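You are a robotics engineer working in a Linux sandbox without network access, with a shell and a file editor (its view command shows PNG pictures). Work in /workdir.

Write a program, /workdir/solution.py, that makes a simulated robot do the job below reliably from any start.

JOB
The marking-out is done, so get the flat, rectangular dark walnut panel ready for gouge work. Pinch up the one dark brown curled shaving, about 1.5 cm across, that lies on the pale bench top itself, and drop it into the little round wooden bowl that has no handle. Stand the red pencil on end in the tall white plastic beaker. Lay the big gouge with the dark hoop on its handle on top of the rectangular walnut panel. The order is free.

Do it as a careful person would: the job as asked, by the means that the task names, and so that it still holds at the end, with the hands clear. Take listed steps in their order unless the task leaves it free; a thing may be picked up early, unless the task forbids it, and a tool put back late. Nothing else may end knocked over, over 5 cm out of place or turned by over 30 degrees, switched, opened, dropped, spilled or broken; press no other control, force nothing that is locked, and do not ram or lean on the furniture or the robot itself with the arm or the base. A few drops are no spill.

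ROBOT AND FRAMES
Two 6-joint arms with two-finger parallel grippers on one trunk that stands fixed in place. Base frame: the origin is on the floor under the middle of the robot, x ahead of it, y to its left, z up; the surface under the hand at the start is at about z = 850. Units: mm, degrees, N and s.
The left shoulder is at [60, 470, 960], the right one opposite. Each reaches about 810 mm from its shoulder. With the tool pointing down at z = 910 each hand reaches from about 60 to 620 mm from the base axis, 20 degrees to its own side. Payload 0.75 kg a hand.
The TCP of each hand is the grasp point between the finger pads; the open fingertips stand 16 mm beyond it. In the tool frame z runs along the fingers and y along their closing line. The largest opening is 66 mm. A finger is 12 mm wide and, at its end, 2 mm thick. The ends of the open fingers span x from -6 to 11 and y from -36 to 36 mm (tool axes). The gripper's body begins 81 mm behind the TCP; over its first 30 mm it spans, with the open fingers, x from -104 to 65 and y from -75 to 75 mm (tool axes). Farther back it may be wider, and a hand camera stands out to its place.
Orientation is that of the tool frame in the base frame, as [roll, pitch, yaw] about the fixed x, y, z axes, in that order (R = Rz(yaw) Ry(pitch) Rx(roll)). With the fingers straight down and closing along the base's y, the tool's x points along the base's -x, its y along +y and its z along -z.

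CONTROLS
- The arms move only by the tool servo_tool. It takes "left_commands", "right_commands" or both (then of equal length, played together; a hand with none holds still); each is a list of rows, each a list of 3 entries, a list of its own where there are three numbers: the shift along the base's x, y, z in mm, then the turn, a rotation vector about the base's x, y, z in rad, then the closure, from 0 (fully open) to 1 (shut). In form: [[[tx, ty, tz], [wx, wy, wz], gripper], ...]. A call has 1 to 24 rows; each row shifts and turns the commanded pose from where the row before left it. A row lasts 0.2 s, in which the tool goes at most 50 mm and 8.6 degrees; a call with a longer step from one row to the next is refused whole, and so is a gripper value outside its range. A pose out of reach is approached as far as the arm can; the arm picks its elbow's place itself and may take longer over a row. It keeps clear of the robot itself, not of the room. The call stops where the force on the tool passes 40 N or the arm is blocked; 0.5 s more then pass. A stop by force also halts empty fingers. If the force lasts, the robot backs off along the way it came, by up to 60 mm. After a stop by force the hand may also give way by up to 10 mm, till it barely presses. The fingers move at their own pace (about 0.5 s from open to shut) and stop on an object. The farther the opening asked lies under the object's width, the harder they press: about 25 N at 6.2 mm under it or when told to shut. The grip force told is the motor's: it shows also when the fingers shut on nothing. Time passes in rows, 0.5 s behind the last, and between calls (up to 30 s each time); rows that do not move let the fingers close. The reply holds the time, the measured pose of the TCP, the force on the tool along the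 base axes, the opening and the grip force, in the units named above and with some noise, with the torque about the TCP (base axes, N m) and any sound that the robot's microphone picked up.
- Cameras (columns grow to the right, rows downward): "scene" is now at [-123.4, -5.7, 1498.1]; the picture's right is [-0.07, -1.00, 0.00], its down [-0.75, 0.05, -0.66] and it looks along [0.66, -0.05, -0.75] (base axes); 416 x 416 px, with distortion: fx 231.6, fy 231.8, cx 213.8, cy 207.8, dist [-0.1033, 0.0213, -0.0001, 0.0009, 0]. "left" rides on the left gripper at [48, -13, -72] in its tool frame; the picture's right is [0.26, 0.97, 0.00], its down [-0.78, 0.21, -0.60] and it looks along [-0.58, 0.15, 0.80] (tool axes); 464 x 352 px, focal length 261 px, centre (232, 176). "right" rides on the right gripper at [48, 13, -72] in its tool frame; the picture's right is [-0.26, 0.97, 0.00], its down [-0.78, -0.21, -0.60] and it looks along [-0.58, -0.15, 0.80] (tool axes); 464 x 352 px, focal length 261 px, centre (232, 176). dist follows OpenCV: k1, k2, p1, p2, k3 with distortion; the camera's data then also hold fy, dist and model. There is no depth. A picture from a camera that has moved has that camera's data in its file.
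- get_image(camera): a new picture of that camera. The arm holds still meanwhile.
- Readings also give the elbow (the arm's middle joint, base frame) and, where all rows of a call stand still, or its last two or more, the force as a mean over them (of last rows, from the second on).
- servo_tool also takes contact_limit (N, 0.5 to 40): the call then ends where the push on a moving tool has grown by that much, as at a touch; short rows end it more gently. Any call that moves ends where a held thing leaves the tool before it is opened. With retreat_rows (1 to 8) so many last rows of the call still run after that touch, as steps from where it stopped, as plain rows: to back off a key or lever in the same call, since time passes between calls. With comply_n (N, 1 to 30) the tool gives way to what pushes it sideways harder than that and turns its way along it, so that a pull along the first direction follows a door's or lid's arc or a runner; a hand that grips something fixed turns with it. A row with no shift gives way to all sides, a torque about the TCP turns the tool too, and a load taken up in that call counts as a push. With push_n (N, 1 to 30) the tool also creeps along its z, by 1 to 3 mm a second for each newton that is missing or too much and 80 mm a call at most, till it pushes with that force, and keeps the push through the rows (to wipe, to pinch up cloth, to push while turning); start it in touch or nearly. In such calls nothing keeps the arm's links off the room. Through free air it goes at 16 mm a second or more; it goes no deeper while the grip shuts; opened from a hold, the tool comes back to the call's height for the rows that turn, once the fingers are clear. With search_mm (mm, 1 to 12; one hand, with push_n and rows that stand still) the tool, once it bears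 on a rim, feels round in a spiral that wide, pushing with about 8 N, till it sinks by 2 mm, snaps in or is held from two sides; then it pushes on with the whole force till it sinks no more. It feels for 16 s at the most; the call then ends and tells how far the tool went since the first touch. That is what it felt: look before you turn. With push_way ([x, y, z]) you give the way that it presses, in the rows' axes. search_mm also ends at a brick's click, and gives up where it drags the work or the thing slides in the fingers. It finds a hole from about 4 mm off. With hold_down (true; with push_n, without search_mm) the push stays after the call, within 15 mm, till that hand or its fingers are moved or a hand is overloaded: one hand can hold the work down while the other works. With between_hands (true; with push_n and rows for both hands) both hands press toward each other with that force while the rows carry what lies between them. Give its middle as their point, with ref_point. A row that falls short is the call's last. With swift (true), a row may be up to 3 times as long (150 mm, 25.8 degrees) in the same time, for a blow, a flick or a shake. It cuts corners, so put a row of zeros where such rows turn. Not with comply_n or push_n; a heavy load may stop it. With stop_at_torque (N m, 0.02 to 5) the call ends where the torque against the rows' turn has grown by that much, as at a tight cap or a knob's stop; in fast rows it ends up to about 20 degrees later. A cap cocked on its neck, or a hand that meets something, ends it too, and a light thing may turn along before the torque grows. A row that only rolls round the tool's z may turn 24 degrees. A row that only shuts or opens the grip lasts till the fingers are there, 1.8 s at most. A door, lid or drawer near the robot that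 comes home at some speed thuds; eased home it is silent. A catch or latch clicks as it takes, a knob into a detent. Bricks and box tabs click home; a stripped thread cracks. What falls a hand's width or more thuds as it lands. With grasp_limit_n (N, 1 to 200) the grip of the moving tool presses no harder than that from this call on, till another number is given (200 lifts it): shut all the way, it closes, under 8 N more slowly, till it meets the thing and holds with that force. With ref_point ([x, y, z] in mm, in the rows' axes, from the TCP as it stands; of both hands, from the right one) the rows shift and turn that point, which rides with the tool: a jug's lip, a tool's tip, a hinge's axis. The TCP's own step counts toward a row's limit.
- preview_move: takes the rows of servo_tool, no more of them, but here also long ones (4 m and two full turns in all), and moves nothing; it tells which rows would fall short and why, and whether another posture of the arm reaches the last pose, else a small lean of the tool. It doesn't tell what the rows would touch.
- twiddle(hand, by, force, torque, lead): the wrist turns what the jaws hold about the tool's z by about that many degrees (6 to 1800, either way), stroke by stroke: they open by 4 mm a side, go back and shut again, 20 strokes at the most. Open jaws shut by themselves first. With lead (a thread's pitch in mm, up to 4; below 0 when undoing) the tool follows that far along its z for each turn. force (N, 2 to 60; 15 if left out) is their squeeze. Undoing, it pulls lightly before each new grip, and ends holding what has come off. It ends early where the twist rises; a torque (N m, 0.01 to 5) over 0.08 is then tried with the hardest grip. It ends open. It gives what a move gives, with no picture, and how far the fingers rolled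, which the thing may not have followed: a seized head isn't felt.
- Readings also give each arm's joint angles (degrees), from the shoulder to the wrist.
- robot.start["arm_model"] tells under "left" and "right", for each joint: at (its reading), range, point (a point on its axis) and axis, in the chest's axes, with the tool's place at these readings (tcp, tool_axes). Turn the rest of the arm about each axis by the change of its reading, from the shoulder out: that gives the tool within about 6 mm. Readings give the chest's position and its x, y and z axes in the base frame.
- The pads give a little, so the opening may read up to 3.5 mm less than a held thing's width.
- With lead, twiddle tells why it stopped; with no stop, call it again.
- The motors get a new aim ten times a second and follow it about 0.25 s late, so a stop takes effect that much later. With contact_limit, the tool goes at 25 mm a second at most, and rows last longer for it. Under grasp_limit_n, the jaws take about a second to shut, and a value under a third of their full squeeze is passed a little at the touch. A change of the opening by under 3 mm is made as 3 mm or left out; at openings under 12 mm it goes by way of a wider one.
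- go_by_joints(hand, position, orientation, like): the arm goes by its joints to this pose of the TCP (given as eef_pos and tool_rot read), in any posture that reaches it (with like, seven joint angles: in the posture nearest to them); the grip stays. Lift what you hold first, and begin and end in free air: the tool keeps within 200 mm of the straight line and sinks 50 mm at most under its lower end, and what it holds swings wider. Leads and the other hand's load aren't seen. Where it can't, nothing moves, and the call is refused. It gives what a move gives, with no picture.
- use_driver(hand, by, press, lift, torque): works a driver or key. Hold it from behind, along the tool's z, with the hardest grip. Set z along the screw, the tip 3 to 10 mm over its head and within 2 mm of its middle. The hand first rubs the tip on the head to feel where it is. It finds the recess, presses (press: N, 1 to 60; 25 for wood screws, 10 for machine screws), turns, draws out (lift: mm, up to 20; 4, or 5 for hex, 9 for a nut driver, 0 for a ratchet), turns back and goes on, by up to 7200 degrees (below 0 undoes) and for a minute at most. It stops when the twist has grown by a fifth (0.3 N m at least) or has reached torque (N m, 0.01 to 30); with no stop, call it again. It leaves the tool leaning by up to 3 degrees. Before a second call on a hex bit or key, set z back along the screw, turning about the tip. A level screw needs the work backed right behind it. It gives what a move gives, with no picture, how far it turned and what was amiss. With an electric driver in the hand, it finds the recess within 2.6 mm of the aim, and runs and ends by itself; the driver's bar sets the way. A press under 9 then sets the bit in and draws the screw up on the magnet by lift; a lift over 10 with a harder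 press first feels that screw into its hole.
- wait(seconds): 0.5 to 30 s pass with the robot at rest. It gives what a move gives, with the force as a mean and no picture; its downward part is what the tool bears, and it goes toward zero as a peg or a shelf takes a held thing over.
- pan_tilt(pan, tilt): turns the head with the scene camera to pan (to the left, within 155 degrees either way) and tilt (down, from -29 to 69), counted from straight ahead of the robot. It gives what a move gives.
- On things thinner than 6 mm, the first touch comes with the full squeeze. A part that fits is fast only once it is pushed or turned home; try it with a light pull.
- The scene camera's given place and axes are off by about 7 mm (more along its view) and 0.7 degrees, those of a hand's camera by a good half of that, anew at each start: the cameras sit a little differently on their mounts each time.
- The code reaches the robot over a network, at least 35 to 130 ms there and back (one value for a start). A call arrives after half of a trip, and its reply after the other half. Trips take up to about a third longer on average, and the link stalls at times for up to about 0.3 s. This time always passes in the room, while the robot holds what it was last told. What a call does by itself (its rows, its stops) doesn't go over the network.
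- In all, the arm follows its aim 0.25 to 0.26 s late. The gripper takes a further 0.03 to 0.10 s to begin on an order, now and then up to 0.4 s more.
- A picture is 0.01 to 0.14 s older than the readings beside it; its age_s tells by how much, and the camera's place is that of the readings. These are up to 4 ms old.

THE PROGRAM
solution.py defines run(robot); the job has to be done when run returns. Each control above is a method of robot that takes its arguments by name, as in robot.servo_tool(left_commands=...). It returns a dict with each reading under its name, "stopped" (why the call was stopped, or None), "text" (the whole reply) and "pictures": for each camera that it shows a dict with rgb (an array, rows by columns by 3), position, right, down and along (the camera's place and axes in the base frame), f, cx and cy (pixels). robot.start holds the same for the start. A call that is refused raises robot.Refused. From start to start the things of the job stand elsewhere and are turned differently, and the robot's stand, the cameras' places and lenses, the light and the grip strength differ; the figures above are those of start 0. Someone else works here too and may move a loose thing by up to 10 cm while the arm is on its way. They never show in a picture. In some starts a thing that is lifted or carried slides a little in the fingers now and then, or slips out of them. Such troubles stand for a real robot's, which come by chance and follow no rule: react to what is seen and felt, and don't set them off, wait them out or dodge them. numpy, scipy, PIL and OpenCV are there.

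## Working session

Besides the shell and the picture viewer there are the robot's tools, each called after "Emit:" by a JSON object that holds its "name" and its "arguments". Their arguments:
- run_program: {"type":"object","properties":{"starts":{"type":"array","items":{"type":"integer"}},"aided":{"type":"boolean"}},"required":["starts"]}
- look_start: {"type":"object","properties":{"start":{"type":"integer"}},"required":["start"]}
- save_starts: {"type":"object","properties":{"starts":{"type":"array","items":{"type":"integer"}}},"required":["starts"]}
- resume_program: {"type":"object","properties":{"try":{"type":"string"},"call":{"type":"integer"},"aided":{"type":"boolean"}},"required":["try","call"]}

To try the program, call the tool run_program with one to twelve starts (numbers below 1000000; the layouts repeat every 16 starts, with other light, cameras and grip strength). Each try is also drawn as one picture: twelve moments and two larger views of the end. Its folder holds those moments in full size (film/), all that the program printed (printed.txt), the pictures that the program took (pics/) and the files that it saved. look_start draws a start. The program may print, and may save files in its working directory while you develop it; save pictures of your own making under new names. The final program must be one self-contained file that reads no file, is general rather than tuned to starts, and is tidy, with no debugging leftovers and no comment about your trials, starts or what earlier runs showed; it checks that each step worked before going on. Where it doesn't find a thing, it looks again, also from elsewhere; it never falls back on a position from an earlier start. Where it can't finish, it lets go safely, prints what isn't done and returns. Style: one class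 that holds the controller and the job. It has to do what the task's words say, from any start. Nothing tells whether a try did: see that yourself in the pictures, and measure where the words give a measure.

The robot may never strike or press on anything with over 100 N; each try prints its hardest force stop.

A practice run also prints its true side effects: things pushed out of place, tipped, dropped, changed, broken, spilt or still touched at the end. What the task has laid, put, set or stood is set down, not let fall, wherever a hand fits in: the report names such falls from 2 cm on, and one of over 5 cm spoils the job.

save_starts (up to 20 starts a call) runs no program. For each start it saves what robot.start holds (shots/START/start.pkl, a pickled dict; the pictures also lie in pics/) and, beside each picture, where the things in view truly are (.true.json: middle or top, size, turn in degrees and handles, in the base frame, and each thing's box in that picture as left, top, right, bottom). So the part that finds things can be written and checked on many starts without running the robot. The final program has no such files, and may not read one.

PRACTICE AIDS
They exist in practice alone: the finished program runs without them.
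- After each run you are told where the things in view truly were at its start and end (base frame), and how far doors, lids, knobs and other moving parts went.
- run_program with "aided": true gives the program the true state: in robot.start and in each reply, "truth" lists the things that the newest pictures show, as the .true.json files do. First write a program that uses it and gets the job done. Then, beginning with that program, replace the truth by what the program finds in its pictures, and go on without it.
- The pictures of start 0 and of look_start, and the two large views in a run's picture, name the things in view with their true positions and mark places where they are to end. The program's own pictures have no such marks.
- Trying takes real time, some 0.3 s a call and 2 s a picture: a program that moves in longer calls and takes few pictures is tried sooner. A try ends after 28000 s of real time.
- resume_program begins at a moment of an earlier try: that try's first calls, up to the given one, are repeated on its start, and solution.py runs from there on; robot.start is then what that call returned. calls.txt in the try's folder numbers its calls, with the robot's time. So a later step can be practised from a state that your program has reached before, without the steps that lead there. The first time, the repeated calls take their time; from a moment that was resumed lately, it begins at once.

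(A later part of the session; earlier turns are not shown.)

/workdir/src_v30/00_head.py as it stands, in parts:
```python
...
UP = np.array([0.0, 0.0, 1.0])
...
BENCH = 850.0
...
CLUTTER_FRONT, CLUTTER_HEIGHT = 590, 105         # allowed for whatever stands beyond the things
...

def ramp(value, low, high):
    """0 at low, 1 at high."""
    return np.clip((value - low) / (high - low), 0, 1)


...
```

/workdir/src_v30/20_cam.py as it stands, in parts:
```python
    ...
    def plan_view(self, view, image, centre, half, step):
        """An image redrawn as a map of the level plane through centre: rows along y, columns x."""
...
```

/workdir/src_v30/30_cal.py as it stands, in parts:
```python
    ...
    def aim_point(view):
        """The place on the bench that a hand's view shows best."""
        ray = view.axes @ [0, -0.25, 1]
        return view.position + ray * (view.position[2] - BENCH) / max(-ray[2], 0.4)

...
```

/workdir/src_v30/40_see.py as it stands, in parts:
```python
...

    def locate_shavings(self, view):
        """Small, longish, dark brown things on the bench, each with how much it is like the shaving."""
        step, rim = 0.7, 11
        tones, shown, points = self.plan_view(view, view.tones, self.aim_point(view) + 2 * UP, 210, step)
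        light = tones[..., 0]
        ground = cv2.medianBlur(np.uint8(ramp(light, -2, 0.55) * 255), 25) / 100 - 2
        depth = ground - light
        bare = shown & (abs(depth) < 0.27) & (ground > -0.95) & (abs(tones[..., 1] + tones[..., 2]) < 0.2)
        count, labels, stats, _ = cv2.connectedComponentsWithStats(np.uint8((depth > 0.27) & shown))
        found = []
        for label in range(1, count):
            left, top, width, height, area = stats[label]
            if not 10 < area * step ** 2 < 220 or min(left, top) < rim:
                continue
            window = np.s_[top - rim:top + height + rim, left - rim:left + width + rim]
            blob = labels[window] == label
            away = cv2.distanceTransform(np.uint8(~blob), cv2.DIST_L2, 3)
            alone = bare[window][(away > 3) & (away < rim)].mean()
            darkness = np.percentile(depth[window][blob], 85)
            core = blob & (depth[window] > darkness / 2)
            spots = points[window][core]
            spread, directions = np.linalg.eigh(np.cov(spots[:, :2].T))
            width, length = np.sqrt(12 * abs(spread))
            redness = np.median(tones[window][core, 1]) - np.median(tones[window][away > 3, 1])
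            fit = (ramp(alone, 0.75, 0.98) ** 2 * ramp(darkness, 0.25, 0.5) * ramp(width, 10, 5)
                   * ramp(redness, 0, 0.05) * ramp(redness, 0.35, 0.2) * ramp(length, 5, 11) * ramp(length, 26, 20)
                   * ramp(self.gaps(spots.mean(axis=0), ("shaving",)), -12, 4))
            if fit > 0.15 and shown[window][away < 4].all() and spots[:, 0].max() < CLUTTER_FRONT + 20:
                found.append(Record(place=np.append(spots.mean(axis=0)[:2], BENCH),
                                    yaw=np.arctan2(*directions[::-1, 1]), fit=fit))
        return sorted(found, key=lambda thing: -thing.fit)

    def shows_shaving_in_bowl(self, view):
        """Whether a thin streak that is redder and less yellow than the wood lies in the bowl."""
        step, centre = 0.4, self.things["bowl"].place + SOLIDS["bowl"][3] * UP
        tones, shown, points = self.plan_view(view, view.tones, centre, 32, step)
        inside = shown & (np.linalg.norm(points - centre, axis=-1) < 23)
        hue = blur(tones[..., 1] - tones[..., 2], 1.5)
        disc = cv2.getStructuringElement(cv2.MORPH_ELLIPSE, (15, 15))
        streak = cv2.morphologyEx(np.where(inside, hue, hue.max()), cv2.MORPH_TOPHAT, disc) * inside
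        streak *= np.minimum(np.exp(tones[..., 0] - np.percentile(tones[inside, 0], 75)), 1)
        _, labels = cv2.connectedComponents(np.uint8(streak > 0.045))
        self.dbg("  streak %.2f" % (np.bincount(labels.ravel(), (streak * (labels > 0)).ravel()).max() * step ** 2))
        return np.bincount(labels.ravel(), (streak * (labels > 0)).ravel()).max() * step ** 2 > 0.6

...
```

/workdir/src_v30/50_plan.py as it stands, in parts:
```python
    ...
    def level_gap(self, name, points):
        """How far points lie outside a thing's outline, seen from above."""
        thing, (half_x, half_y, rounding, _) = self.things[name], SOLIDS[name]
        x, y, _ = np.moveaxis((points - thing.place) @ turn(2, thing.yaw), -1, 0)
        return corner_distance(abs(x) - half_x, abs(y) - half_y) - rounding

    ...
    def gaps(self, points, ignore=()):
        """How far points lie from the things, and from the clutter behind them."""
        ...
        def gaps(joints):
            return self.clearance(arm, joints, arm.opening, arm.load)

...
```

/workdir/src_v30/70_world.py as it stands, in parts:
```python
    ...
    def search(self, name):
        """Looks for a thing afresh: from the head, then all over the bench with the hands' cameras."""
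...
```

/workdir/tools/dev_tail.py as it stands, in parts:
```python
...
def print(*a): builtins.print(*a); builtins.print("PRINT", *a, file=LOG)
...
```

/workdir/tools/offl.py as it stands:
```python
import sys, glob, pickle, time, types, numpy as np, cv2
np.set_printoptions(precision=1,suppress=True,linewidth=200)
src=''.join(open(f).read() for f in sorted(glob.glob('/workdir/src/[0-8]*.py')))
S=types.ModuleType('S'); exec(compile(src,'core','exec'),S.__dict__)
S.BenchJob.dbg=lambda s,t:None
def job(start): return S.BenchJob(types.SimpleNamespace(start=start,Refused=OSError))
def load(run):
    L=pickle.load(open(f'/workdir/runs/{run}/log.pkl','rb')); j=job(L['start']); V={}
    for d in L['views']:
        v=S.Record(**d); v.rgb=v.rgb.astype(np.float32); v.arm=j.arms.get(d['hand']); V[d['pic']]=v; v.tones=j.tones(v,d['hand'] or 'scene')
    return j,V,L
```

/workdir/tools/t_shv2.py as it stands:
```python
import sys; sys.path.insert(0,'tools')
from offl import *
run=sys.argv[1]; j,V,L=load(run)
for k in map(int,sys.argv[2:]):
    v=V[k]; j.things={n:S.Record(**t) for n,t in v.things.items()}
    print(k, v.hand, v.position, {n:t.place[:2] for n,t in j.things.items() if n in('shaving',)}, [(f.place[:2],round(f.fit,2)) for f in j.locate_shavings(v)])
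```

View /workdir/viz/m.png

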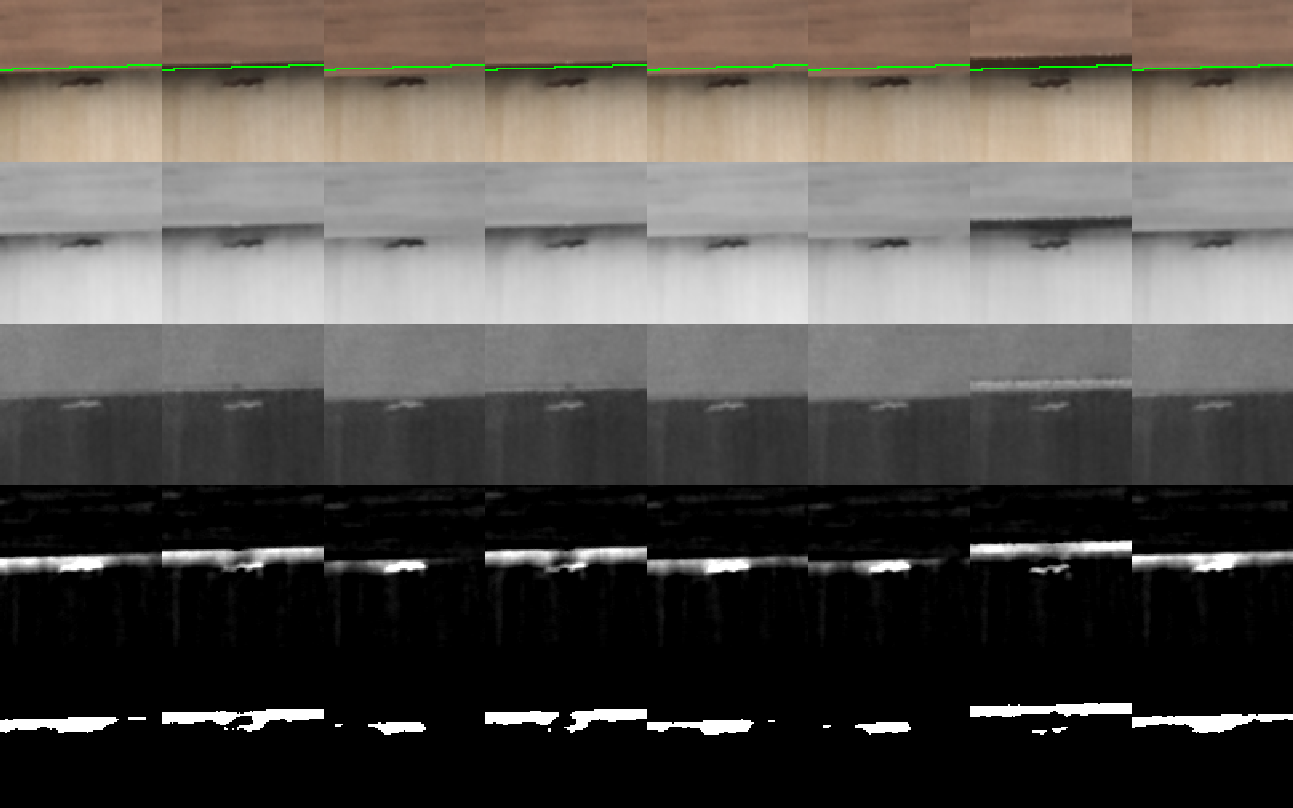

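```bash
cd /workdir; python - <<'E'
p='src/40_see.py'; s=open(p).read()
a=s.index("    def locate_shavings"); b=s.index("    def shows_shaving_in_bowl")
new='''    def locate_shavings(self, view):
        """Small, longish, dark brown things on the bench, each with how much it is like the shaving.
        It stands out as darker than the bench round it or, in another thing's shade, as redder."""
        step, rim = 0.7, 11
        tones, shown, points = self.plan_view(view, view.tones, self.aim_point(view) + 2 * UP, 210, step)
        light, red, yellow = np.moveaxis(tones, -1, 0)
        ground = cv2.medianBlur(np.uint8(ramp(light, -2, 0.55) * 255), 25) / 100 - 2
        redder = red - (cv2.medianBlur(np.uint8(ramp(red, -0.2, 0.31) * 255), 25) / 500 - 0.2)
        wooden = shown & (ground > -0.95) & (abs(red + yellow) < 0.2)
        found = []
        for mode, contrast in enumerate((ground - light, 4 * redder * ramp(light, -0.3, -0.6))):
            bare = wooden & (abs(contrast) < 0.27)
            count, labels, stats, _ = cv2.connectedComponentsWithStats(np.uint8((contrast > 0.27) & shown))
            for label in range(1, count):
                left, top, width, height, area = stats[label]
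                if not 10 < area * step ** 2 < 220 or min(left, top) < rim:
                    continue
                window = np.s_[top - rim:top + height + rim, left - rim:left + width + rim]
                blob = labels[window] == label
                away = cv2.distanceTransform(np.uint8(~blob), cv2.DIST_L2, 3)
                alone = bare[window][(away > 3) & (away < rim)].mean()
                strength = np.percentile(contrast[window][blob], 85)
                core = blob & (contrast[window] > strength / 2)
                spots = points[window][core]
                spread, directions = np.linalg.eigh(np.cov(spots[:, :2].T))
                width, length = np.sqrt(12 * abs(spread))
                redness = np.median(red[window][core]) - np.median(red[window][away > 3])
                fit = (ramp(alone, 0.75, 0.98) ** 2 * ramp(strength, 0.25, 0.5) * ramp(width, 10, 5)
                       * ramp(redness, 0, 0.05) * ramp(redness, 0.35, 0.2)
                       * ramp(length, 5, 11) * ramp(length, 26, 20)
                       * ramp(self.gaps(spots.mean(axis=0), ("shaving",)), -12, 4))
                if fit > 0.15 and shown[window][away < 4].all() and spots[:, 0].max() < CLUTTER_FRONT + 20:
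                    found.append(Record(place=np.append(spots.mean(axis=0)[:2], BENCH),
                                        yaw=np.arctan2(*directions[::-1, 1]), fit=fit, mode=mode, info=np.array([alone,strength,width,length,redness,self.gaps(spots.mean(axis=0), ("shaving",))])))
        return sorted(found, key=lambda thing: -thing.fit)

'''
open(p,'w').write(s[:a]+new+s[b:])
E
sed -i 's/\[(f.place\[:2\],round(f.fit,2))/[(f.place[:2],round(float(f.fit),2),f.mode,(f.info*100).round())/' tools/t_shv2.py
python tools/t_shv2.py 030_start4 19 20 21 22 23 24 25 26 27 28 29 30 31 | cut -c1-250
cat > tools/t_shv4.py <<'E'
import sys; sys.path.insert(0,'tools')
from offl import *
import os,re
for run in sorted(sum([glob.glob('runs/'+g) for g in sys.argv[1:]],[])):
    j,V,L=load(os.path.basename(run)); true=None; T=[]
    m=re.search(r'hand shaving \(place=\(\[\s*([-\d.]+),\s*([-\d.]+)',open(run+'/log.txt').read())
    if not m: continue
    true=np.array([float(m[1]),float(m[2])]); hit=[[],[]]; bad=[]
    for k,v in V.items():
        if not v.arm: continue
        j.things={n:S.Record(**t) for n,t in v.things.items()}
        for f in j.locate_shavings(v):
            if np.linalg.norm(f.place[:2]-true)<12: hit[f.mode].append(f.fit)
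            elif f.fit>0.3: bad.append('p%d m%d %s %.2f %s'%(k,f.mode,f.place[:2].round(),f.fit,(f.info*100).round()))
    print(run[5:],[(len(h),round(float(np.median(h or [0])),2)) for h in hit]); 
    for b in bad: print('     ',b)
E
time python tools/t_shv4.py '023*' '026*' > /tmp/o.txt; grep -c ' m0 ' /tmp/o.txt; grep -c ' m1 ' /tmp/o.txt; grep -v '^  ' /tmp/o.txt; grep ' m1 ' /tmp/o.txt | head -40
```

```text
19 left [ 358.6  255.8 1087.9] {'shaving': array([353.6, 231.6])} [(array([353.9, 230.9]), 1.0, 0, array([ 100.,   64.,  287., 1585.,    7., 3534.])), (array([354.6, 230.8]), 0.77, 1, array([ 100.,   44.,  191., 1238.,   10., 3530.]))]
20 left [ 356.3  171.3 1080.4] {'shaving': array([353. , 198.7])} [(array([353.3, 201.4]), 0.46, 1, array([ 100.,   36.,  171., 1396.,   10.,  588.]))]
21 left [ 306.4  207.2 1080. ] {} [(array([352.8, 201.7]), 0.37, 1, array([  91.,   45.,  190., 1522.,    9.,  614.]))]
22 left [ 285.4  155.6 1081.5] {} [(array([352.4, 201.3]), 1.0, 0, array([  98.,   78.,  345., 1669.,    8.,  576.]))]
23 left [ 304.7  210.2 1080.4] {'shaving': array([352.4, 201.3])} [(array([352.7, 201.9]), 0.15, 1, array([  86.,   43.,  216., 1430.,   10.,  631.]))]
24 left [ 305.4  212.1 1080.9] {} []
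25 left [ 286.5  156.8 1081.3] {} [(array([351.9, 201.1]), 1.0, 0, array([ 100.,   76.,  384., 1885.,    6.,  547.]))]
26 left [ 320.   166.3 1081.1] {'shaving': array([351.9, 201.1])} []
27 left [ 304.6  210.3 1081.3] {} []
28 left [ 285.8  156.7 1082. ] {} [(array([352.4, 201.4]), 0.82, 0, array([  96.,   80.,  366., 1671.,    7.,  587.]))]
29 left [ 336.3  245.9 1081.5] {'shaving': array([352.4, 201.4])} [(array([479.3, 186.8]), 0.28, 1, array([ 93.,  41., 318., 904.,  12., 568.]))]
30 left [ 305.8  212.5 1079.6] {} []
31 left [ 284.3  156.3 1080. ] {} [(array([352.3, 201.6]), 0.87, 0, array([  96.,   82.,  374., 1781.,    7.,  606.]))]
30
28
023_start200 [(4, 1.0), (4, 1.0)]
023_start202 [(5, 1.0), (4, 1.0)]
023_start203 [(4, 1.0), (4, 1.0)]
023_start204 [(5, 1.0), (5, 1.0)]
023_start205 [(4, 1.0), (4, 1.0)]
023_start206 [(4, 1.0), (4, 0.83)]
023_start207 [(3, 1.0), (3, 1.0)]
023_start208 [(4, 1.0), (4, 1.0)]
023_start209 [(5, 1.0), (5, 1.0)]
023_start210 [(4, 1.0), (4, 1.0)]
023_start211 [(4, 1.0), (4, 0.94)]
026_start13 [(4, 1.0), (3, 1.0)]
026_start208 [(4, 1.0), (4, 0.94)]
026_start214 [(5, 1.0), (5, 1.0)]
026_start215 [(4, 1.0), (2, 0.62)]
026_start49 [(3, 0.91), (1, 1.0)]
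026_start68 [(5, 1.0), (5, 1.0)]
      p2 m1 [446. 270.] 0.97 [ 100.   49.  256. 1430.   11. 6022.]
      p5 m1 [443. 264.] 0.97 [ 100.   49.  247. 1551.   11. 5425.]
      p2 m1 [489. 322.] 0.53 [ 100.   44.  188.  916.   10. 4045.]
      p3 m1 [484. 326.] 0.90 [  97.   59.  241. 1407.   12. 4367.]
      p23 m1 [401. -25.] 0.30 [  91.   49.  518. 2217.   18.  405.]
      p2 m1 [468. 298.] 1.00 [ 100.   57.  227. 1467.   12. 7393.]
      p3 m1 [467. 302.] 1.00 [ 100.   65.  282. 1646.   15. 7070.]
      p4 m1 [483. 297.] 0.49 [ 100.   37.  199. 1111.    9. 6871.]
      p5 m1 [421. 339.] 0.74 [ 100.   45.  206. 1062.   10. 5421.]
      p33 m1 [425. -38.] 0.30 [ 100.   52.  369.  680.   14. 1555.]
      p24 m1 [ 260. -128.] 0.41 [  96.   41.  211.  972.   21. 1289.]
      p25 m1 [ 262. -129.] 0.40 [ 100.   57.  720. 1099.   24. 1153.]
      p29 m1 [ 262. -130.] 0.44 [ 100.   43.  572. 1038.   23. 1203.]
      p30 m1 [ 262. -129.] 0.37 [ 100.   64.  731. 1135.   25. 1134.]
      p34 m1 [ 262. -129.] 0.30 [  93.   50.  637. 1050.   24. 1143.]
      p35 m1 [ 262. -129.] 0.50 [  99.   51.  681. 1158.   23. 1151.]
      p74 m1 [ 262. -131.] 0.31 [ 100.   51.  409.  755.   24. 1209.]
      p77 m1 [ 261. -130.] 0.40 [ 100.   57.  683. 1070.   25. 1214.]
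      p93 m1 [ 261. -129.] 0.39 [ 100.   53.  610.  953.   25. 1204.]
      p5 m1 [351. 265.] 0.79 [  100.    45.   269.  1177.     9. 14327.]
      p11 m1 [462. 191.] 0.32 [  94.   46.  398. 1818.   18. -294.]
      p29 m1 [481.  -6.] 0.43 [ 94.  55. 300. 980.  14.  50.]
      p7 m1 [443. 198.] 0.34 [  93.   45.  224. 1093.   15.  -61.]
      p20 m1 [ 270. -115.] 0.33 [  97.  104.  359.  858.   26. 1871.]
      p30 m1 [ 605. -139.] 0.32 [  92.   40.  387. 1587.   11. 1450.]
      p2 m1 [344. 268.] 0.77 [  100.    44.   218.  1347.    10. 17478.]
      p4 m1 [346. 275.] 0.42 [  100.    40.   199.   923.     9. 17389.]
      p5 m1 [474. 237.] 1.00 [ 100.   51.  317. 1416.   11. 4571.]
real	1m7.320s
user	1m8.047s
sys	0m1.634s
```

```bash
cd /workdir; python - <<'E'
p='src/40_see.py'; s=open(p).read()
s=s.replace("        redder = red - (cv2.medianBlur(np.uint8(ramp(red, -0.2, 0.31) * 255), 25) / 500 - 0.2)\n","        redder = cv2.morphologyEx(np.float32(red), cv2.MORPH_TOPHAT, disc(13))\n")
s=s.replace("""        disc = cv2.getStructuringElement(cv2.MORPH_ELLIPSE, (15, 15))
""","").replace("cv2.MORPH_TOPHAT, disc) * inside","cv2.MORPH_TOPHAT, disc(15)) * inside")
open(p,'w').write(s)
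p='src/00_head.py'; s=open(p).read()
s=s.replace('''def ramp(''','''def disc(size):
    return cv2.getStructuringElement(cv2.MORPH_ELLIPSE, (size, size))


def ramp(''')
open(p,'w').write(s)
E
python tools/t_shv2.py 030_start4 19 20 21 22 23 24 25 26 27 28 29 30 31 33 34 36 37 39 40| sed 's/array//g'| cut -c1-250
time python tools/t_shv4.py '023*' '026*' > /tmp/o.txt; grep -c ' m0 ' /tmp/o.txt; grep -c ' m1 ' /tmp/o.txt;  grep -v ' m0 \| p[1-5] ' /tmp/o.txt | head -70
```

```text
19 left [ 358.6  255.8 1087.9] {'shaving': ([353.6, 231.6])} [(([353.9, 230.9]), 1.0, 0, ([ 100.,   64.,  287., 1585.,    7., 3534.])), (([354.6, 230.8]), 0.76, 1, ([ 100.,   44.,  195., 1224.,   10., 3532.]))]
20 left [ 356.3  171.3 1080.4] {'shaving': ([353. , 198.7])} [(([353. , 201.4]), 0.74, 1, ([ 100.,   43.,  181., 1372.,   10.,  582.]))]
21 left [ 306.4  207.2 1080. ] {} [(([352.8, 201.6]), 0.48, 1, ([  92.,   47.,  248., 1517.,    9.,  600.]))]
22 left [ 285.4  155.6 1081.5] {} [(([352.4, 201.3]), 1.0, 0, ([  98.,   78.,  345., 1669.,    8.,  576.]))]
23 left [ 304.7  210.2 1080.4] {'shaving': ([352.4, 201.3])} [(([352.3, 201.9]), 0.19, 1, ([  86.,   46.,  229., 1422.,    9.,  635.]))]
24 left [ 305.4  212.1 1080.9] {} []
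25 left [ 286.5  156.8 1081.3] {} [(([351.9, 201.1]), 1.0, 0, ([ 100.,   76.,  384., 1885.,    6.,  547.]))]
26 left [ 320.   166.3 1081.1] {'shaving': ([351.9, 201.1])} [(([350.8, 202.2]), 0.49, 1, ([ 100.,   37.,  172., 1323.,   10.,  654.]))]
27 left [ 304.6  210.3 1081.3] {} []
28 left [ 285.8  156.7 1082. ] {} [(([352.4, 201.4]), 0.82, 0, ([  96.,   80.,  366., 1671.,    7.,  587.]))]
29 left [ 336.3  245.9 1081.5] {'shaving': ([352.4, 201.4])} []
30 left [ 305.8  212.5 1079.6] {} []
31 left [ 284.3  156.3 1080. ] {} [(([352.3, 201.6]), 0.87, 0, ([  96.,   82.,  374., 1781.,    7.,  606.]))]
33 left [ 332.6  187.1 1085.8] {'shaving': ([352.3, 201.6])} [(([353. , 201.8]), 0.62, 1, ([ 100.,   40.,  206., 1394.,    8.,  626.]))]
34 left [ 307.7  210.5 1076. ] {} []
36 left [ 303.3  213.8 1080.8] {'shaving': ([350.6, 201.5])} []
37 left [ 304.2  213.2 1082.1] {} []
39 left [ 321.8  164.1 1081.8] {'shaving': ([353.1, 201.6])} [(([351.5, 201.7]), 0.42, 1, ([  99.,   36.,  177., 1065.,    9.,  614.]))]
40 left [ 308.6  210.7 1081.5] {} [(([353.4, 201.8]), 0.19, 1, ([  86.,   44.,  234., 1399.,    9.,  625.]))]
30
18
023_start200 [(4, 1.0), (4, 1.0)]
023_start202 [(5, 1.0), (4, 1.0)]
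023_start203 [(4, 1.0), (4, 1.0)]
023_start204 [(5, 1.0), (5, 1.0)]
023_start205 [(4, 1.0), (4, 1.0)]
023_start206 [(4, 1.0), (4, 0.85)]
023_start207 [(3, 1.0), (3, 1.0)]
023_start208 [(4, 1.0), (4, 1.0)]
      p20 m1 [ 261. -130.] 0.31 [  99.   44.  659. 1044.   25. 1230.]
      p25 m1 [ 261. -129.] 0.31 [ 100.   41.  638. 1111.   25. 1170.]
      p30 m1 [ 262. -129.] 0.36 [ 100.   47.  648. 1083.   26. 1160.]
      p35 m1 [ 263. -131.] 0.34 [  96.   41.  329. 1011.   24. 1149.]
      p77 m1 [ 261. -130.] 0.33 [ 100.   44.  615. 1044.   26. 1259.]
023_start209 [(5, 1.0), (5, 1.0)]
023_start210 [(4, 1.0), (4, 1.0)]
023_start211 [(4, 1.0), (4, 0.98)]
026_start13 [(4, 1.0), (3, 1.0)]
026_start208 [(4, 1.0), (4, 0.99)]
026_start214 [(5, 1.0), (5, 1.0)]
026_start215 [(4, 1.0), (3, 0.23)]
026_start49 [(3, 0.91), (1, 1.0)]
026_start68 [(5, 1.0), (5, 1.0)]
real	1m6.772s
user	1m8.114s
sys	0m1.422s
```

```bash
cd /workdir; python - <<'E'
p='src/40_see.py'; s=open(p).read()
s=s.replace("""                alone = bare[window][(away > 3) & (away < rim)].mean()
""","""                gaps = self.gaps(points[window], ("shaving",))
                alone = (bare[window] | (gaps < 1.5))[(away > 3) & (away < rim)].mean()
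""").replace("""ramp(self.gaps(spots.mean(axis=0), ("shaving",)), -12, 4))""","""ramp(gaps[core].mean(), -6, 4))""").replace("4 * redder","4.5 * redder")
open(p,'w').write(s)
E
python tools/t_shv2.py 030_start4 19 20 21 22 23 24 25 26 27 28 29 30 31 33 34 36 37 39 40| sed 's/array//g'| cut -c1-250
time python tools/t_shv4.py '023*' '026*' '024*' > /tmp/o.txt; grep -c ' m0 ' /tmp/o.txt; grep -c ' m1 ' /tmp/o.txt;  grep -v ' p[1-5] ' /tmp/o.txt | awk '/^0/{h=$0;next} {if(h)print h; h=""; print}' | head -90
```

```text
19 left [ 358.6  255.8 1087.9] {'shaving': ([353.6, 231.6])} [(([353.9, 230.9]), 1.0, 0, ([ 100.,   64.,  287., 1585.,    7., 3534.])), (([354.6, 230.8]), 0.97, 1, ([ 100.,   49.,  215., 1288.,    9., 3526.]))]
20 left [ 356.3  171.3 1080.4] {'shaving': ([353. , 198.7])} [(([352.8, 201.5]), 0.95, 1, ([ 100.,   49.,  203., 1410.,    9.,  590.]))]
21 left [ 306.4  207.2 1080. ] {} [(([352.8, 201.6]), 0.97, 1, ([  98.,   52.,  255., 1525.,    8.,  603.]))]
22 left [ 285.4  155.6 1081.5] {} [(([352.4, 201.3]), 1.0, 0, ([ 100.,   78.,  345., 1669.,    8.,  576.])), (([541.7, -13.6]), 0.36, 0, ([100.,  61., 355., 883.,   5.,  -5.]))]
23 left [ 304.7  210.2 1080.4] {'shaving': ([352.4, 201.3])} [(([352.6, 201.8]), 0.85, 1, ([  96.,   50.,  255., 1470.,    9.,  626.]))]
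24 left [ 305.4  212.1 1080.9] {} [(([352.8, 202. ]), 0.58, 1, ([  93.,   50.,  230., 1374.,    9.,  643.]))]
25 left [ 286.5  156.8 1081.3] {} [(([351.9, 201.1]), 1.0, 0, ([ 100.,   76.,  384., 1885.,    6.,  547.]))]
26 left [ 320.   166.3 1081.1] {'shaving': ([351.9, 201.1])} [(([351.4, 202.1]), 0.64, 1, ([ 100.,   41.,  181., 1506.,   10.,  653.]))]
27 left [ 304.6  210.3 1081.3] {} [(([353., 202.]), 0.63, 1, ([  94.,   49.,  248., 1523.,    9.,  645.]))]
28 left [ 285.8  156.7 1082. ] {} [(([352.4, 201.4]), 1.0, 0, ([ 100.,   80.,  366., 1671.,    7.,  587.])), (([543.3, -14.1]), 0.5, 0, ([ 100.,   52.,  390., 1059.,    4.,   39.]))]
29 left [ 336.3  245.9 1081.5] {'shaving': ([352.4, 201.4])} []
30 left [ 305.8  212.5 1079.6] {} [(([353.2, 201.9]), 0.55, 1, ([  93.,   48.,  256., 1454.,    8.,  635.]))]
31 left [ 284.3  156.3 1080. ] {} [(([352.3, 201.6]), 1.0, 0, ([ 100.,   82.,  374., 1781.,    7.,  606.])), (([542.6, -13.5]), 0.32, 0, ([100.,  63., 341., 873.,   4., -24.]))]
33 left [ 332.6  187.1 1085.8] {'shaving': ([352.3, 201.6])} [(([352.9, 201.8]), 0.81, 1, ([ 100.,   45.,  211., 1484.,    8.,  626.]))]
34 left [ 307.7  210.5 1076. ] {} [(([352.3, 202.2]), 0.54, 1, ([  93.,   47.,  235., 1514.,    8.,  660.]))]
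36 left [ 303.3  213.8 1080.8] {'shaving': ([350.6, 201.5])} [(([352.9, 202.2]), 0.52, 1, ([  94.,   44.,  238., 1406.,    8.,  668.]))]
37 left [ 304.2  213.2 1082.1] {} [(([352.9, 202. ]), 0.56, 1, ([  94.,   46.,  250., 1343.,    8.,  645.]))]
39 left [ 321.8  164.1 1081.8] {'shaving': ([353.1, 201.6])} [(([352.2, 201.8]), 0.59, 1, ([ 100.,   40.,  194., 1393.,    9.,  626.]))]
40 left [ 308.6  210.7 1081.5] {} [(([353.6, 201.7]), 0.81, 1, ([  96.,   49.,  257., 1460.,    8.,  621.]))]
104
45
023_start200 [(4, 1.0), (4, 1.0)]
      p36 m0 [335.   9.] 0.37 [ 100.   49.  394.  736.   11. 1077.]
023_start202 [(5, 1.0), (4, 1.0)]
      p9 m0 [392. 213.] 0.56 [  99.   79.  617. 1493.   19.  123.]
023_start203 [(4, 1.0), (4, 1.0)]
      p36 m0 [545. -51.] 0.33 [  95.   54.  444.  759.    6. 4398.]
023_start204 [(5, 1.0), (5, 1.0)]
      p13 m0 [543. 293.] 0.30 [  94.   39.  182. 1178.    8.  177.]
      p19 m0 [318.  41.] 0.63 [  97.   47.  375. 1664.   12.   59.]
      p22 m0 [226.  78.] 0.60 [  96.   53.  514. 1056.   17.  207.]
      p23 m0 [322.  45.] 0.66 [  96.   52.  290. 1391.   18.  108.]
      p23 m0 [422.  97.] 0.30 [ 96.  51. 270. 868.  12.  18.]
      p35 m0 [453. 100.] 0.39 [ 99.  45. 423. 792.  13. 481.]
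023_start205 [(4, 1.0), (4, 1.0)]
      p22 m0 [306. -57.] 0.33 [ 100.   59.  225. 1489.   12. -301.]
023_start206 [(4, 1.0), (4, 0.97)]
      p10 m0 [482.  82.] 0.54 [100.  74. 637. 944.  16. 542.]
      p11 m0 [480.  86.] 0.56 [100.  84. 612. 991.  20. 296.]
      p13 m0 [491. 148.] 0.34 [  94.   38.  349. 1053.    8.  591.]
023_start207 [(3, 1.0), (3, 1.0)]
      p12 m0 [495. 315.] 0.56 [  98.   42.  331. 1024.    6.  479.]
      p23 m0 [ 332. -158.] 0.53 [  98.   44.  329. 1219.   17.   12.]
      p24 m0 [ 334. -157.] 0.33 [  94.   42.  278. 1218.   18.   73.]
      p38 m1 [356. 149.] 0.35 [  90.   51.  436. 1013.   12.  418.]
      p39 m1 [357. 149.] 0.33 [ 97.  46. 354. 892.  12.  24.]
023_start208 [(4, 1.0), (4, 1.0)]
      p20 m1 [ 262. -130.] 0.36 [  99.   47.  668. 1062.   25. 1203.]
      p25 m1 [ 261. -129.] 0.38 [ 100.   46.  632. 1086.   26. 1174.]
      p30 m1 [ 262. -129.] 0.43 [ 100.   52.  663. 1106.   25. 1162.]
      p34 m1 [ 261. -129.] 0.37 [  99.   43.  536. 1010.   25. 1162.]
      p35 m1 [ 263. -130.] 0.48 [  96.   46.  363. 1036.   24. 1121.]
      p58 m0 [309.  25.] 0.44 [ 95.  49. 362. 991.   8. 139.]
      p77 m1 [ 261. -130.] 0.40 [ 100.   48.  612. 1051.   26. 1247.]
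      p93 m1 [ 261. -130.] 0.32 [ 100.   47.  558.  903.   26. 1216.]
023_start209 [(5, 1.0), (5, 1.0)]
      p22 m0 [313.  66.] 0.32 [ 94.  56. 308. 992.  11. -40.]
023_start210 [(4, 1.0), (4, 1.0)]
      p8 m1 [560. 125.] 0.49 [  96.   40.  310. 1363.   10.  504.]
      p10 m1 [471. 186.] 1.00 [  99.   51.  323. 1409.   10.  481.]
      p10 m0 [470. 188.] 0.57 [ 100.   76.  697. 1548.   19.  323.]
      p13 m0 [474. 185.] 0.74 [ 100.   83.  625. 1201.   20.  747.]
      p13 m1 [476. 185.] 0.40 [ 95.  60. 473. 845.  21. 903.]
      p22 m1 [ 540. -246.] 0.32 [  91.  105.  270.  921.   18. 5030.]
      p24 m0 [301. -36.] 0.39 [  98.   41.  250. 1907.    4.   34.]
      p28 m0 [488. -13.] 0.48 [ 100.   59.  405.  785.   13. 1507.]
      p31 m0 [478.  -9.] 0.59 [  99.   67.  700. 1877.   19.  316.]
      p34 m0 [283. 293.] 0.62 [  100.    46.   278.  1013.     4. 11904.]
      p34 m0 [350. -25.] 0.43 [100.  48. 403. 783.  11. 980.]
023_start211 [(4, 1.0), (4, 1.0)]
      p29 m0 [ 601. -103.] 0.82 [  96.   59.  418. 1085.    6. 2545.]
024_start208 [(30, 1.0), (27, 0.99)]
      p16 m0 [470. 273.] 0.41 [ 100.   80.  601. 1627.   16.  -83.]
      p16 m1 [578. 325.] 0.32 [  98.   39.  381. 1635.    7.  -63.]
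      p20 m0 [470. 273.] 0.33 [ 100.   82.  576. 1600.   16. -215.]
      p32 m0 [470. 272.] 0.35 [ 100.   82.  612. 1525.   16. -147.]
      p42 m0 [302. 163.] 0.54 [ 100.   55.  566. 1279.   13.   20.]
      p59 m0 [469. 274.] 0.47 [ 100.   77.  645. 1614.   16.   56.]
      p63 m0 [469. 273.] 0.41 [ 100.   75.  702. 1708.   15.   72.]
      p67 m0 [469. 274.] 0.42 [ 100.   77.  670. 1634.   15.   29.]
      p71 m0 [469. 273.] 0.38 [ 100.   75.  720. 1665.   15.   65.]
      p75 m0 [470. 274.] 0.42 [ 100.   76.  681. 1613.   13.   48.]
      p79 m0 [469. 274.] 0.30 [ 100.   73.  774. 1704.   15.   54.]
024_start212 [(5, 1.0), (5, 1.0)]
      p28 m0 [466.  62.] 0.42 [100.  43. 210. 941.  10. 213.]
      p32 m0 [526. 343.] 0.44 [ 100.   58.  470. 1749.   12. -162.]
024_start213 [(8, 1.0), (8, 1.0)]
      p8 m0 [441. 134.] 0.34 [ 100.   77.  590. 1595.   21. -175.]
      p15 m0 [388. 442.] 1.00 [  100.    63.   284.  1521.     8. 11192.]
      p15 m1 [388. 443.] 1.00 [  100.    54.   197.  1209.    10. 11229.]
      p16 m0 [388. 442.] 1.00 [  100.    58.   274.  1584.     8. 11234.]
      p16 m1 [388. 443.] 1.00 [  100.    50.   166.  1252.    10. 11250.]
      p18 m0 [389. 442.] 1.00 [  100.    72.   284.  1695.    12. 11121.]
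      p18 m1 [388. 443.] 1.00 [  100.    72.   252.  1447.    14. 11180.]
      p28 m0 [ 278. -104.] 0.31 [ 100.   62.  272. 1328.   12. -358.]
      p33 m0 [599. -75.] 0.30 [ 99.  46. 378. 713.   6. 674.]
      p40 m0 [391.  25.] 0.37 [ 98.  49. 544. 748.  11. 537.]
      p40 m1 [386.  27.] 0.37 [  98.   40.  204. 1384.   18.  -43.]
024_start214 [(4, 1.0), (4, 1.0)]
      p53 m0 [343.  24.] 0.32 [  97.   46.  641. 1360.   15.  -19.]
024_start216 [(4, 1.0), (4, 1.0)]
      p22 m1 [ 399. -114.] 0.33 [  96.   53.  240.  884.   26. 2061.]
024_start217 [(5, 1.0), (5, 1.0)]
      p38 m0 [ 476. -109.] 0.41 [ 100.   52.  435.  748.   11. 1849.]
      p39 m0 [ 476. -108.] 0.44 [ 100.   49.  418.  772.   11. 1065.]
024_start218 [(5, 1.0), (5, 1.0)]
      p6 m0 [389. 215.] 0.30 [  98.   72.  596. 1005.   17. -250.]
      p9 m0 [265. 202.] 0.32 [ 99.  75. 688. 832.  17. 327.]
      p14 m0 [485. 285.] 0.34 [ 100.   39.  149. 1284.    6.   -6.]
024_start219 [(4, 1.0), (5, 1.0)]
      p14 m0 [498. 183.] 0.45 [  96.   80.  556. 1498.   22.   62.]
real	1m54.123s
user	1m55.790s
sys	0m2.288s
```

```bash
cd /workdir; python - <<'E'
p='src/40_see.py'; s=open(p).read()
s=s.replace("""                gaps = self.gaps(points[window], ("shaving",))
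                alone = (bare[window] | (gaps < 1.5))[(away > 3) & (away < rim)].mean()
""","""                alone = bare[window][(away > 3) & (away < rim)].mean()
""").replace("""ramp(gaps[core].mean(), -6, 4))""","""ramp(self.gaps(spots.mean(axis=0), ("shaving",)), -12, 4))""")
s=s.replace("""        wooden = shown""","""        if "panel" in self.things:
            redder *= self.level_gap("panel", points) > 1.5
        wooden = shown""")
open(p,'w').write(s)
E
python tools/t_shv2.py 030_start4 19 20 21 22 23 24 25 26 27 28 29 30 31 33 34 36 37 39 40| sed 's/array//g'| cut -c1-170
time python tools/t_shv4.py '023*' '026*' '024*' > /tmp/o.txt; grep -c ' m0 ' /tmp/o.txt; grep -c ' m1 ' /tmp/o.txt;  grep -v ' p[1-5] \|\] 0.[34]' /tmp/o.txt | awk '/^0/{h=$0;next} {if(h)print h; h=""; print}' | head -90
```

```text
19 left [ 358.6  255.8 1087.9] {'shaving': ([353.6, 231.6])} [(([353.9, 230.9]), 1.0, 0, ([ 100.,   64.,  287., 1585.,    7., 3534.])), (([354.6, 230.8]), 0.97, 1, ([ 100
20 left [ 356.3  171.3 1080.4] {'shaving': ([353. , 198.7])} [(([352.8, 201.5]), 0.95, 1, ([ 100.,   49.,  203., 1410.,    9.,  590.]))]
21 left [ 306.4  207.2 1080. ] {} [(([352.8, 201.6]), 0.56, 1, ([  92.,   52.,  255., 1525.,    8.,  603.]))]
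22 left [ 285.4  155.6 1081.5] {} [(([352.4, 201.3]), 1.0, 0, ([  98.,   78.,  345., 1669.,    8.,  576.]))]
23 left [ 304.7  210.2 1080.4] {'shaving': ([352.4, 201.3])} [(([352.6, 201.8]), 0.28, 1, ([  87.,   50.,  255., 1470.,    9.,  626.]))]
24 left [ 305.4  212.1 1080.9] {} []
25 left [ 286.5  156.8 1081.3] {} [(([351.9, 201.1]), 1.0, 0, ([ 100.,   76.,  384., 1885.,    6.,  547.]))]
26 left [ 320.   166.3 1081.1] {'shaving': ([351.9, 201.1])} [(([351.4, 202.1]), 0.64, 1, ([ 100.,   41.,  181., 1506.,   10.,  653.]))]
27 left [ 304.6  210.3 1081.3] {} []
28 left [ 285.8  156.7 1082. ] {} [(([352.4, 201.4]), 0.82, 0, ([  96.,   80.,  366., 1671.,    7.,  587.]))]
29 left [ 336.3  245.9 1081.5] {'shaving': ([352.4, 201.4])} []
30 left [ 305.8  212.5 1079.6] {} []
31 left [ 284.3  156.3 1080. ] {} [(([352.3, 201.6]), 0.87, 0, ([  96.,   82.,  374., 1781.,    7.,  606.]))]
33 left [ 332.6  187.1 1085.8] {'shaving': ([352.3, 201.6])} [(([352.9, 201.8]), 0.81, 1, ([ 100.,   45.,  211., 1484.,    8.,  626.]))]
34 left [ 307.7  210.5 1076. ] {} []
36 left [ 303.3  213.8 1080.8] {'shaving': ([350.6, 201.5])} []
37 left [ 304.2  213.2 1082.1] {} []
39 left [ 321.8  164.1 1081.8] {'shaving': ([353.1, 201.6])} [(([352.2, 201.8]), 0.59, 1, ([  98.,   40.,  194., 1393.,    9.,  626.]))]
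40 left [ 308.6  210.7 1081.5] {} [(([353.6, 201.7]), 0.27, 1, ([  87.,   49.,  257., 1460.,    8.,  621.]))]
54
38
023_start204 [(5, 1.0), (5, 1.0)]
      p23 m0 [322.  45.] 0.62 [  95.   52.  290. 1391.   18.  108.]
023_start210 [(4, 1.0), (4, 1.0)]
      p34 m0 [283. 293.] 0.62 [  100.    46.   278.  1013.     4. 11904.]
023_start211 [(4, 1.0), (4, 1.0)]
      p29 m0 [ 601. -103.] 0.82 [  96.   59.  418. 1085.    6. 2545.]
024_start213 [(8, 1.0), (8, 1.0)]
      p15 m0 [388. 442.] 1.00 [  100.    63.   284.  1521.     8. 11192.]
      p15 m1 [388. 443.] 1.00 [  100.    54.   197.  1209.    10. 11229.]
      p16 m0 [388. 442.] 1.00 [  100.    58.   274.  1584.     8. 11234.]
      p16 m1 [388. 443.] 1.00 [  100.    50.   166.  1252.    10. 11250.]
      p18 m0 [389. 442.] 1.00 [  100.    72.   284.  1695.    12. 11121.]
      p18 m1 [388. 443.] 1.00 [  100.    72.   252.  1447.    14. 11180.]
024_start219 [(4, 1.0), (5, 1.0)]
      p25 m1 [400. -24.] 0.51 [  93.   47.  435. 1351.   17.  819.]
024_start220 [(4, 1.0), (4, 1.0)]
      p18 m1 [205. -77.] 0.50 [  91.   62.  199. 1377.   18. 1913.]
real	2m3.044s
user	2m4.838s
sys	0m2.450s
```

```bash
cd /workdir; python - <<'E'
p='src/40_see.py'; s=open(p).read()
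a=s.index("        redder = cv2.morph"); b=s.index("            count, labels, stats")
s=s[:a]+'''        redder = 4.5 * cv2.morphologyEx(np.float32(red), cv2.MORPH_TOPHAT, disc(13)) * ramp(light, -0.3, -0.6)
        bench = shown & (ground > -0.95) & (abs(red + yellow) < 0.2)
        panel = self.level_gap("panel", points) < 1.5 if "panel" in self.things else np.zeros_like(shown)
        found = []
        for mode, (contrast, plain) in enumerate(((ground - light, bench), (redder * ~panel, bench | panel))):
            bare = plain & (abs(contrast) < 0.27)
'''+s[b:]
open(p,'w').write(s)
E
python tools/t_shv2.py 030_start4 19 20 21 22 23 24 25 26 27 28 29 30 31 33 34 36 37 39 40| sed 's/array//g'| cut -c1-120
time python tools/t_shv4.py '023*' '026*' '024*' > /tmp/o.txt; grep -c ' m0 ' /tmp/o.txt; grep -c ' m1 ' /tmp/o.txt;  grep -v ' p[1-5] \|\] 0.[34]\| m0 ' /tmp/o.txt | awk '/^0/{h=$0;next} {if(h)print h; h=""; print}' | head -90
```

```text
19 left [ 358.6  255.8 1087.9] {'shaving': ([353.6, 231.6])} [(([353.9, 230.9]), 1.0, 0, ([ 100.,   64.,  287., 1585.,  
20 left [ 356.3  171.3 1080.4] {'shaving': ([353. , 198.7])} [(([352.8, 201.5]), 0.95, 1, ([ 100.,   49.,  203., 1410., 
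21 left [ 306.4  207.2 1080. ] {} [(([352.8, 201.6]), 0.97, 1, ([  98.,   52.,  255., 1525.,    8.,  603.]))]
22 left [ 285.4  155.6 1081.5] {} [(([352.4, 201.3]), 1.0, 0, ([  98.,   78.,  345., 1669.,    8.,  576.]))]
23 left [ 304.7  210.2 1080.4] {'shaving': ([352.4, 201.3])} [(([352.6, 201.8]), 0.85, 1, ([  96.,   50.,  255., 1470., 
24 left [ 305.4  212.1 1080.9] {} [(([352.8, 202. ]), 0.58, 1, ([  93.,   50.,  230., 1374.,    9.,  643.]))]
25 left [ 286.5  156.8 1081.3] {} [(([351.9, 201.1]), 1.0, 0, ([ 100.,   76.,  384., 1885.,    6.,  547.]))]
26 left [ 320.   166.3 1081.1] {'shaving': ([351.9, 201.1])} [(([351.4, 202.1]), 0.64, 1, ([ 100.,   41.,  181., 1506., 
27 left [ 304.6  210.3 1081.3] {} [(([353., 202.]), 0.63, 1, ([  94.,   49.,  248., 1523.,    9.,  645.]))]
28 left [ 285.8  156.7 1082. ] {} [(([352.4, 201.4]), 0.82, 0, ([  96.,   80.,  366., 1671.,    7.,  587.]))]
29 left [ 336.3  245.9 1081.5] {'shaving': ([352.4, 201.4])} []
30 left [ 305.8  212.5 1079.6] {} [(([353.2, 201.9]), 0.55, 1, ([  93.,   48.,  256., 1454.,    8.,  635.]))]
31 left [ 284.3  156.3 1080. ] {} [(([352.3, 201.6]), 0.87, 0, ([  96.,   82.,  374., 1781.,    7.,  606.]))]
33 left [ 332.6  187.1 1085.8] {'shaving': ([352.3, 201.6])} [(([352.9, 201.8]), 0.81, 1, ([ 100.,   45.,  211., 1484., 
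34 left [ 307.7  210.5 1076. ] {} [(([352.3, 202.2]), 0.54, 1, ([  93.,   47.,  235., 1514.,    8.,  660.]))]
36 left [ 303.3  213.8 1080.8] {'shaving': ([350.6, 201.5])} [(([352.9, 202.2]), 0.52, 1, ([  94.,   44.,  238., 1406., 
37 left [ 304.2  213.2 1082.1] {} [(([352.9, 202. ]), 0.56, 1, ([  94.,   46.,  250., 1343.,    8.,  645.]))]
39 left [ 321.8  164.1 1081.8] {'shaving': ([353.1, 201.6])} [(([352.2, 201.8]), 0.59, 1, ([ 100.,   40.,  194., 1393., 
40 left [ 308.6  210.7 1081.5] {} [(([353.6, 201.7]), 0.81, 1, ([  96.,   49.,  257., 1460.,    8.,  621.]))]
54
48
023_start203 [(4, 1.0), (4, 1.0)]
      p20 m1 [402. -27.] 0.81 [ 100.   45.  468. 1112.   17.  683.]
      p23 m1 [401. -27.] 0.59 [100.  43. 473. 992.  18. 628.]
023_start210 [(4, 1.0), (4, 1.0)]
      p10 m1 [473. 186.] 0.57 [ 99.  54. 329. 840.  16. 660.]
024_start213 [(8, 1.0), (8, 1.0)]
      p15 m1 [388. 443.] 1.00 [  100.    54.   197.  1209.    10. 11229.]
      p16 m1 [388. 443.] 1.00 [  100.    50.   166.  1252.    10. 11250.]
      p18 m1 [388. 443.] 1.00 [  100.    72.   252.  1447.    14. 11180.]
024_start216 [(4, 1.0), (4, 1.0)]
      p12 m1 [471. 207.] 0.81 [  96.   53.  478. 1225.    9.  793.]
      p13 m1 [469. 207.] 0.96 [ 100.   52.  515. 1091.   19.  657.]
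024_start219 [(4, 1.0), (5, 1.0)]
      p22 m1 [401. -24.] 0.82 [ 100.   46.  472. 1425.   17.  832.]
      p25 m1 [400. -24.] 0.88 [ 100.   47.  435. 1351.   17.  819.]
024_start220 [(4, 1.0), (4, 1.0)]
      p18 m1 [205. -77.] 0.50 [  91.   62.  199. 1377.   18. 1913.]
real	2m2.152s
user	2m3.916s
sys	0m2.615s
```

```bash
cd /workdir; python - <<'E'
p='src/40_see.py'; s=open(p).read()
a=s.index("    def locate_shavings"); b=s.index("    def shows_shaving_in_bowl")
new='''    def locate_shavings(self, view):
        """Small, longish, dark brown things on the bench, each with how much it is like the shaving.
        It stands out as darker than the bench round it or, in another thing's shade, as redder."""
        tones, shown, points = self.plan_view(view, view.tones, self.aim_point(view) + 2 * UP, 210, 0.7)
        light, red, yellow = np.moveaxis(tones, -1, 0)
        ground = cv2.medianBlur(np.uint8(ramp(light, -2, 0.55) * 255), 25) / 100 - 2
        redder = 4.5 * cv2.morphologyEx(np.float32(red), cv2.MORPH_TOPHAT, disc(13)) * ramp(light, -0.3, -0.6)
        bench = shown & (ground > -0.95) & (abs(red + yellow) < 0.2)
        panel = self.level_gap("panel", points) < 1.5 if "panel" in self.things else np.zeros_like(shown)
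        found = (self.streaks(ground - light, bench, 10, red, shown, points)
                 + self.streaks(redder * ~panel, bench | panel, 5.5, red, shown, points))
        return sorted(found, key=lambda thing: -thing.fit)

    def streaks(self, contrast, plain, widest, red, shown, points):
        """The shaving-like marks that stand out alone in a map's plain parts."""
        found, rim = [], 11
        bare = plain & (abs(contrast) < 0.27)
        count, labels, stats, _ = cv2.connectedComponentsWithStats(np.uint8((contrast > 0.27) & shown))
        for label in range(1, count):
            left, top, width, height, area = stats[label]
            if not 20 < area < 450 or min(left, top) < rim:
                continue
            window = np.s_[top - rim:top + height + rim, left - rim:left + width + rim]
            blob = labels[window] == label
            away = cv2.distanceTransform(np.uint8(~blob), cv2.DIST_L2, 3)
            alone = bare[window][(away > 3) & (away < rim)].mean()
            strength = np.percentile(contrast[window][blob], 85)
            core = blob & (contrast[window] > strength / 2)
            spots = points[window][core]
            spread, directions = np.linalg.eigh(np.cov(spots[:, :2].T))
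            width, length = np.sqrt(12 * abs(spread))
            redness = np.median(red[window][core]) - np.median(red[window][away > 3])
            fit = (ramp(alone, 0.75, 0.98) ** 2 * ramp(strength, 0.25, 0.5) * ramp(width, widest, widest / 2)
                   * ramp(redness, 0, 0.05) * ramp(redness, 0.35, 0.2) * ramp(length, 5, 11) * ramp(length, 26, 20)
                   * ramp(self.gaps(spots.mean(axis=0), ("shaving",)), -12, 4))
            if fit > 0.15 and shown[window][away < 4].all() and spots[:, 0].max() < CLUTTER_FRONT + 20:
                found.append(Record(place=np.append(spots.mean(axis=0)[:2], BENCH),
                                    yaw=np.arctan2(*directions[::-1, 1]), fit=fit))
                self.dbg_note = found[-1].mode = int(widest < 9); found[-1].info = np.array([alone, strength, width, length, redness])
        return found

'''
open(p,'w').write(s[:a]+new+s[b:])
E
python tools/t_shv2.py 030_start4 19 20 21 22 23 24 25 26 27 28 29 30 31 33 34 36 37 39 40| sed 's/array//g'| cut -c1-100
time python tools/t_shv4.py '023*' '026*' '024*' > /tmp/o.txt; grep -c ' m0 ' /tmp/o.txt; grep -c ' m1 ' /tmp/o.txt;  grep -v ' p[1-5] \|\] 0.[34]\| m0 ' /tmp/o.txt | awk '/^0/{h=$0;next} {if(h)print h; h=""; print}' | head -50
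```

```text
19 left [ 358.6  255.8 1087.9] {'shaving': ([353.6, 231.6])} [(([353.9, 230.9]), 1.0, 0, ([ 100.,   
20 left [ 356.3  171.3 1080.4] {'shaving': ([353. , 198.7])} [(([352.8, 201.5]), 0.95, 1, ([ 100.,  
21 left [ 306.4  207.2 1080. ] {} [(([352.8, 201.6]), 0.97, 1, ([  98.,   52.,  255., 1525.,    8.])
22 left [ 285.4  155.6 1081.5] {} [(([352.4, 201.3]), 1.0, 0, ([  98.,   78.,  345., 1669.,    8.]))
23 left [ 304.7  210.2 1080.4] {'shaving': ([352.4, 201.3])} [(([352.6, 201.8]), 0.85, 1, ([  96.,  
24 left [ 305.4  212.1 1080.9] {} [(([352.8, 202. ]), 0.58, 1, ([  93.,   50.,  230., 1374.,    9.])
25 left [ 286.5  156.8 1081.3] {} [(([351.9, 201.1]), 1.0, 0, ([ 100.,   76.,  384., 1885.,    6.]))
26 left [ 320.   166.3 1081.1] {'shaving': ([351.9, 201.1])} [(([351.4, 202.1]), 0.64, 1, ([ 100.,  
27 left [ 304.6  210.3 1081.3] {} [(([353., 202.]), 0.63, 1, ([  94.,   49.,  248., 1523.,    9.]))]
28 left [ 285.8  156.7 1082. ] {} [(([352.4, 201.4]), 0.82, 0, ([  96.,   80.,  366., 1671.,    7.])
29 left [ 336.3  245.9 1081.5] {'shaving': ([352.4, 201.4])} []
30 left [ 305.8  212.5 1079.6] {} [(([353.2, 201.9]), 0.55, 1, ([  93.,   48.,  256., 1454.,    8.])
31 left [ 284.3  156.3 1080. ] {} [(([352.3, 201.6]), 0.87, 0, ([  96.,   82.,  374., 1781.,    7.])
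33 left [ 332.6  187.1 1085.8] {'shaving': ([352.3, 201.6])} [(([352.9, 201.8]), 0.81, 1, ([ 100.,  
34 left [ 307.7  210.5 1076. ] {} [(([352.3, 202.2]), 0.54, 1, ([  93.,   47.,  235., 1514.,    8.])
36 left [ 303.3  213.8 1080.8] {'shaving': ([350.6, 201.5])} [(([352.9, 202.2]), 0.52, 1, ([  94.,  
37 left [ 304.2  213.2 1082.1] {} [(([352.9, 202. ]), 0.56, 1, ([  94.,   46.,  250., 1343.,    8.])
39 left [ 321.8  164.1 1081.8] {'shaving': ([353.1, 201.6])} [(([352.2, 201.8]), 0.59, 1, ([ 100.,  
40 left [ 308.6  210.7 1081.5] {} [(([353.6, 201.7]), 0.81, 1, ([  96.,   49.,  257., 1460.,    8.])
54
33
024_start213 [(8, 1.0), (8, 1.0)]
      p15 m1 [388. 443.] 1.00 [ 100.   54.  197. 1209.   10.]
      p16 m1 [388. 443.] 1.00 [ 100.   50.  166. 1252.   10.]
      p18 m1 [388. 443.] 1.00 [ 100.   72.  252. 1447.   14.]
024_start220 [(4, 1.0), (4, 1.0)]
      p18 m1 [205. -77.] 0.50 [  91.   62.  199. 1377.   18.]
real	2m4.603s
user	2m5.898s
sys	0m2.860s
```

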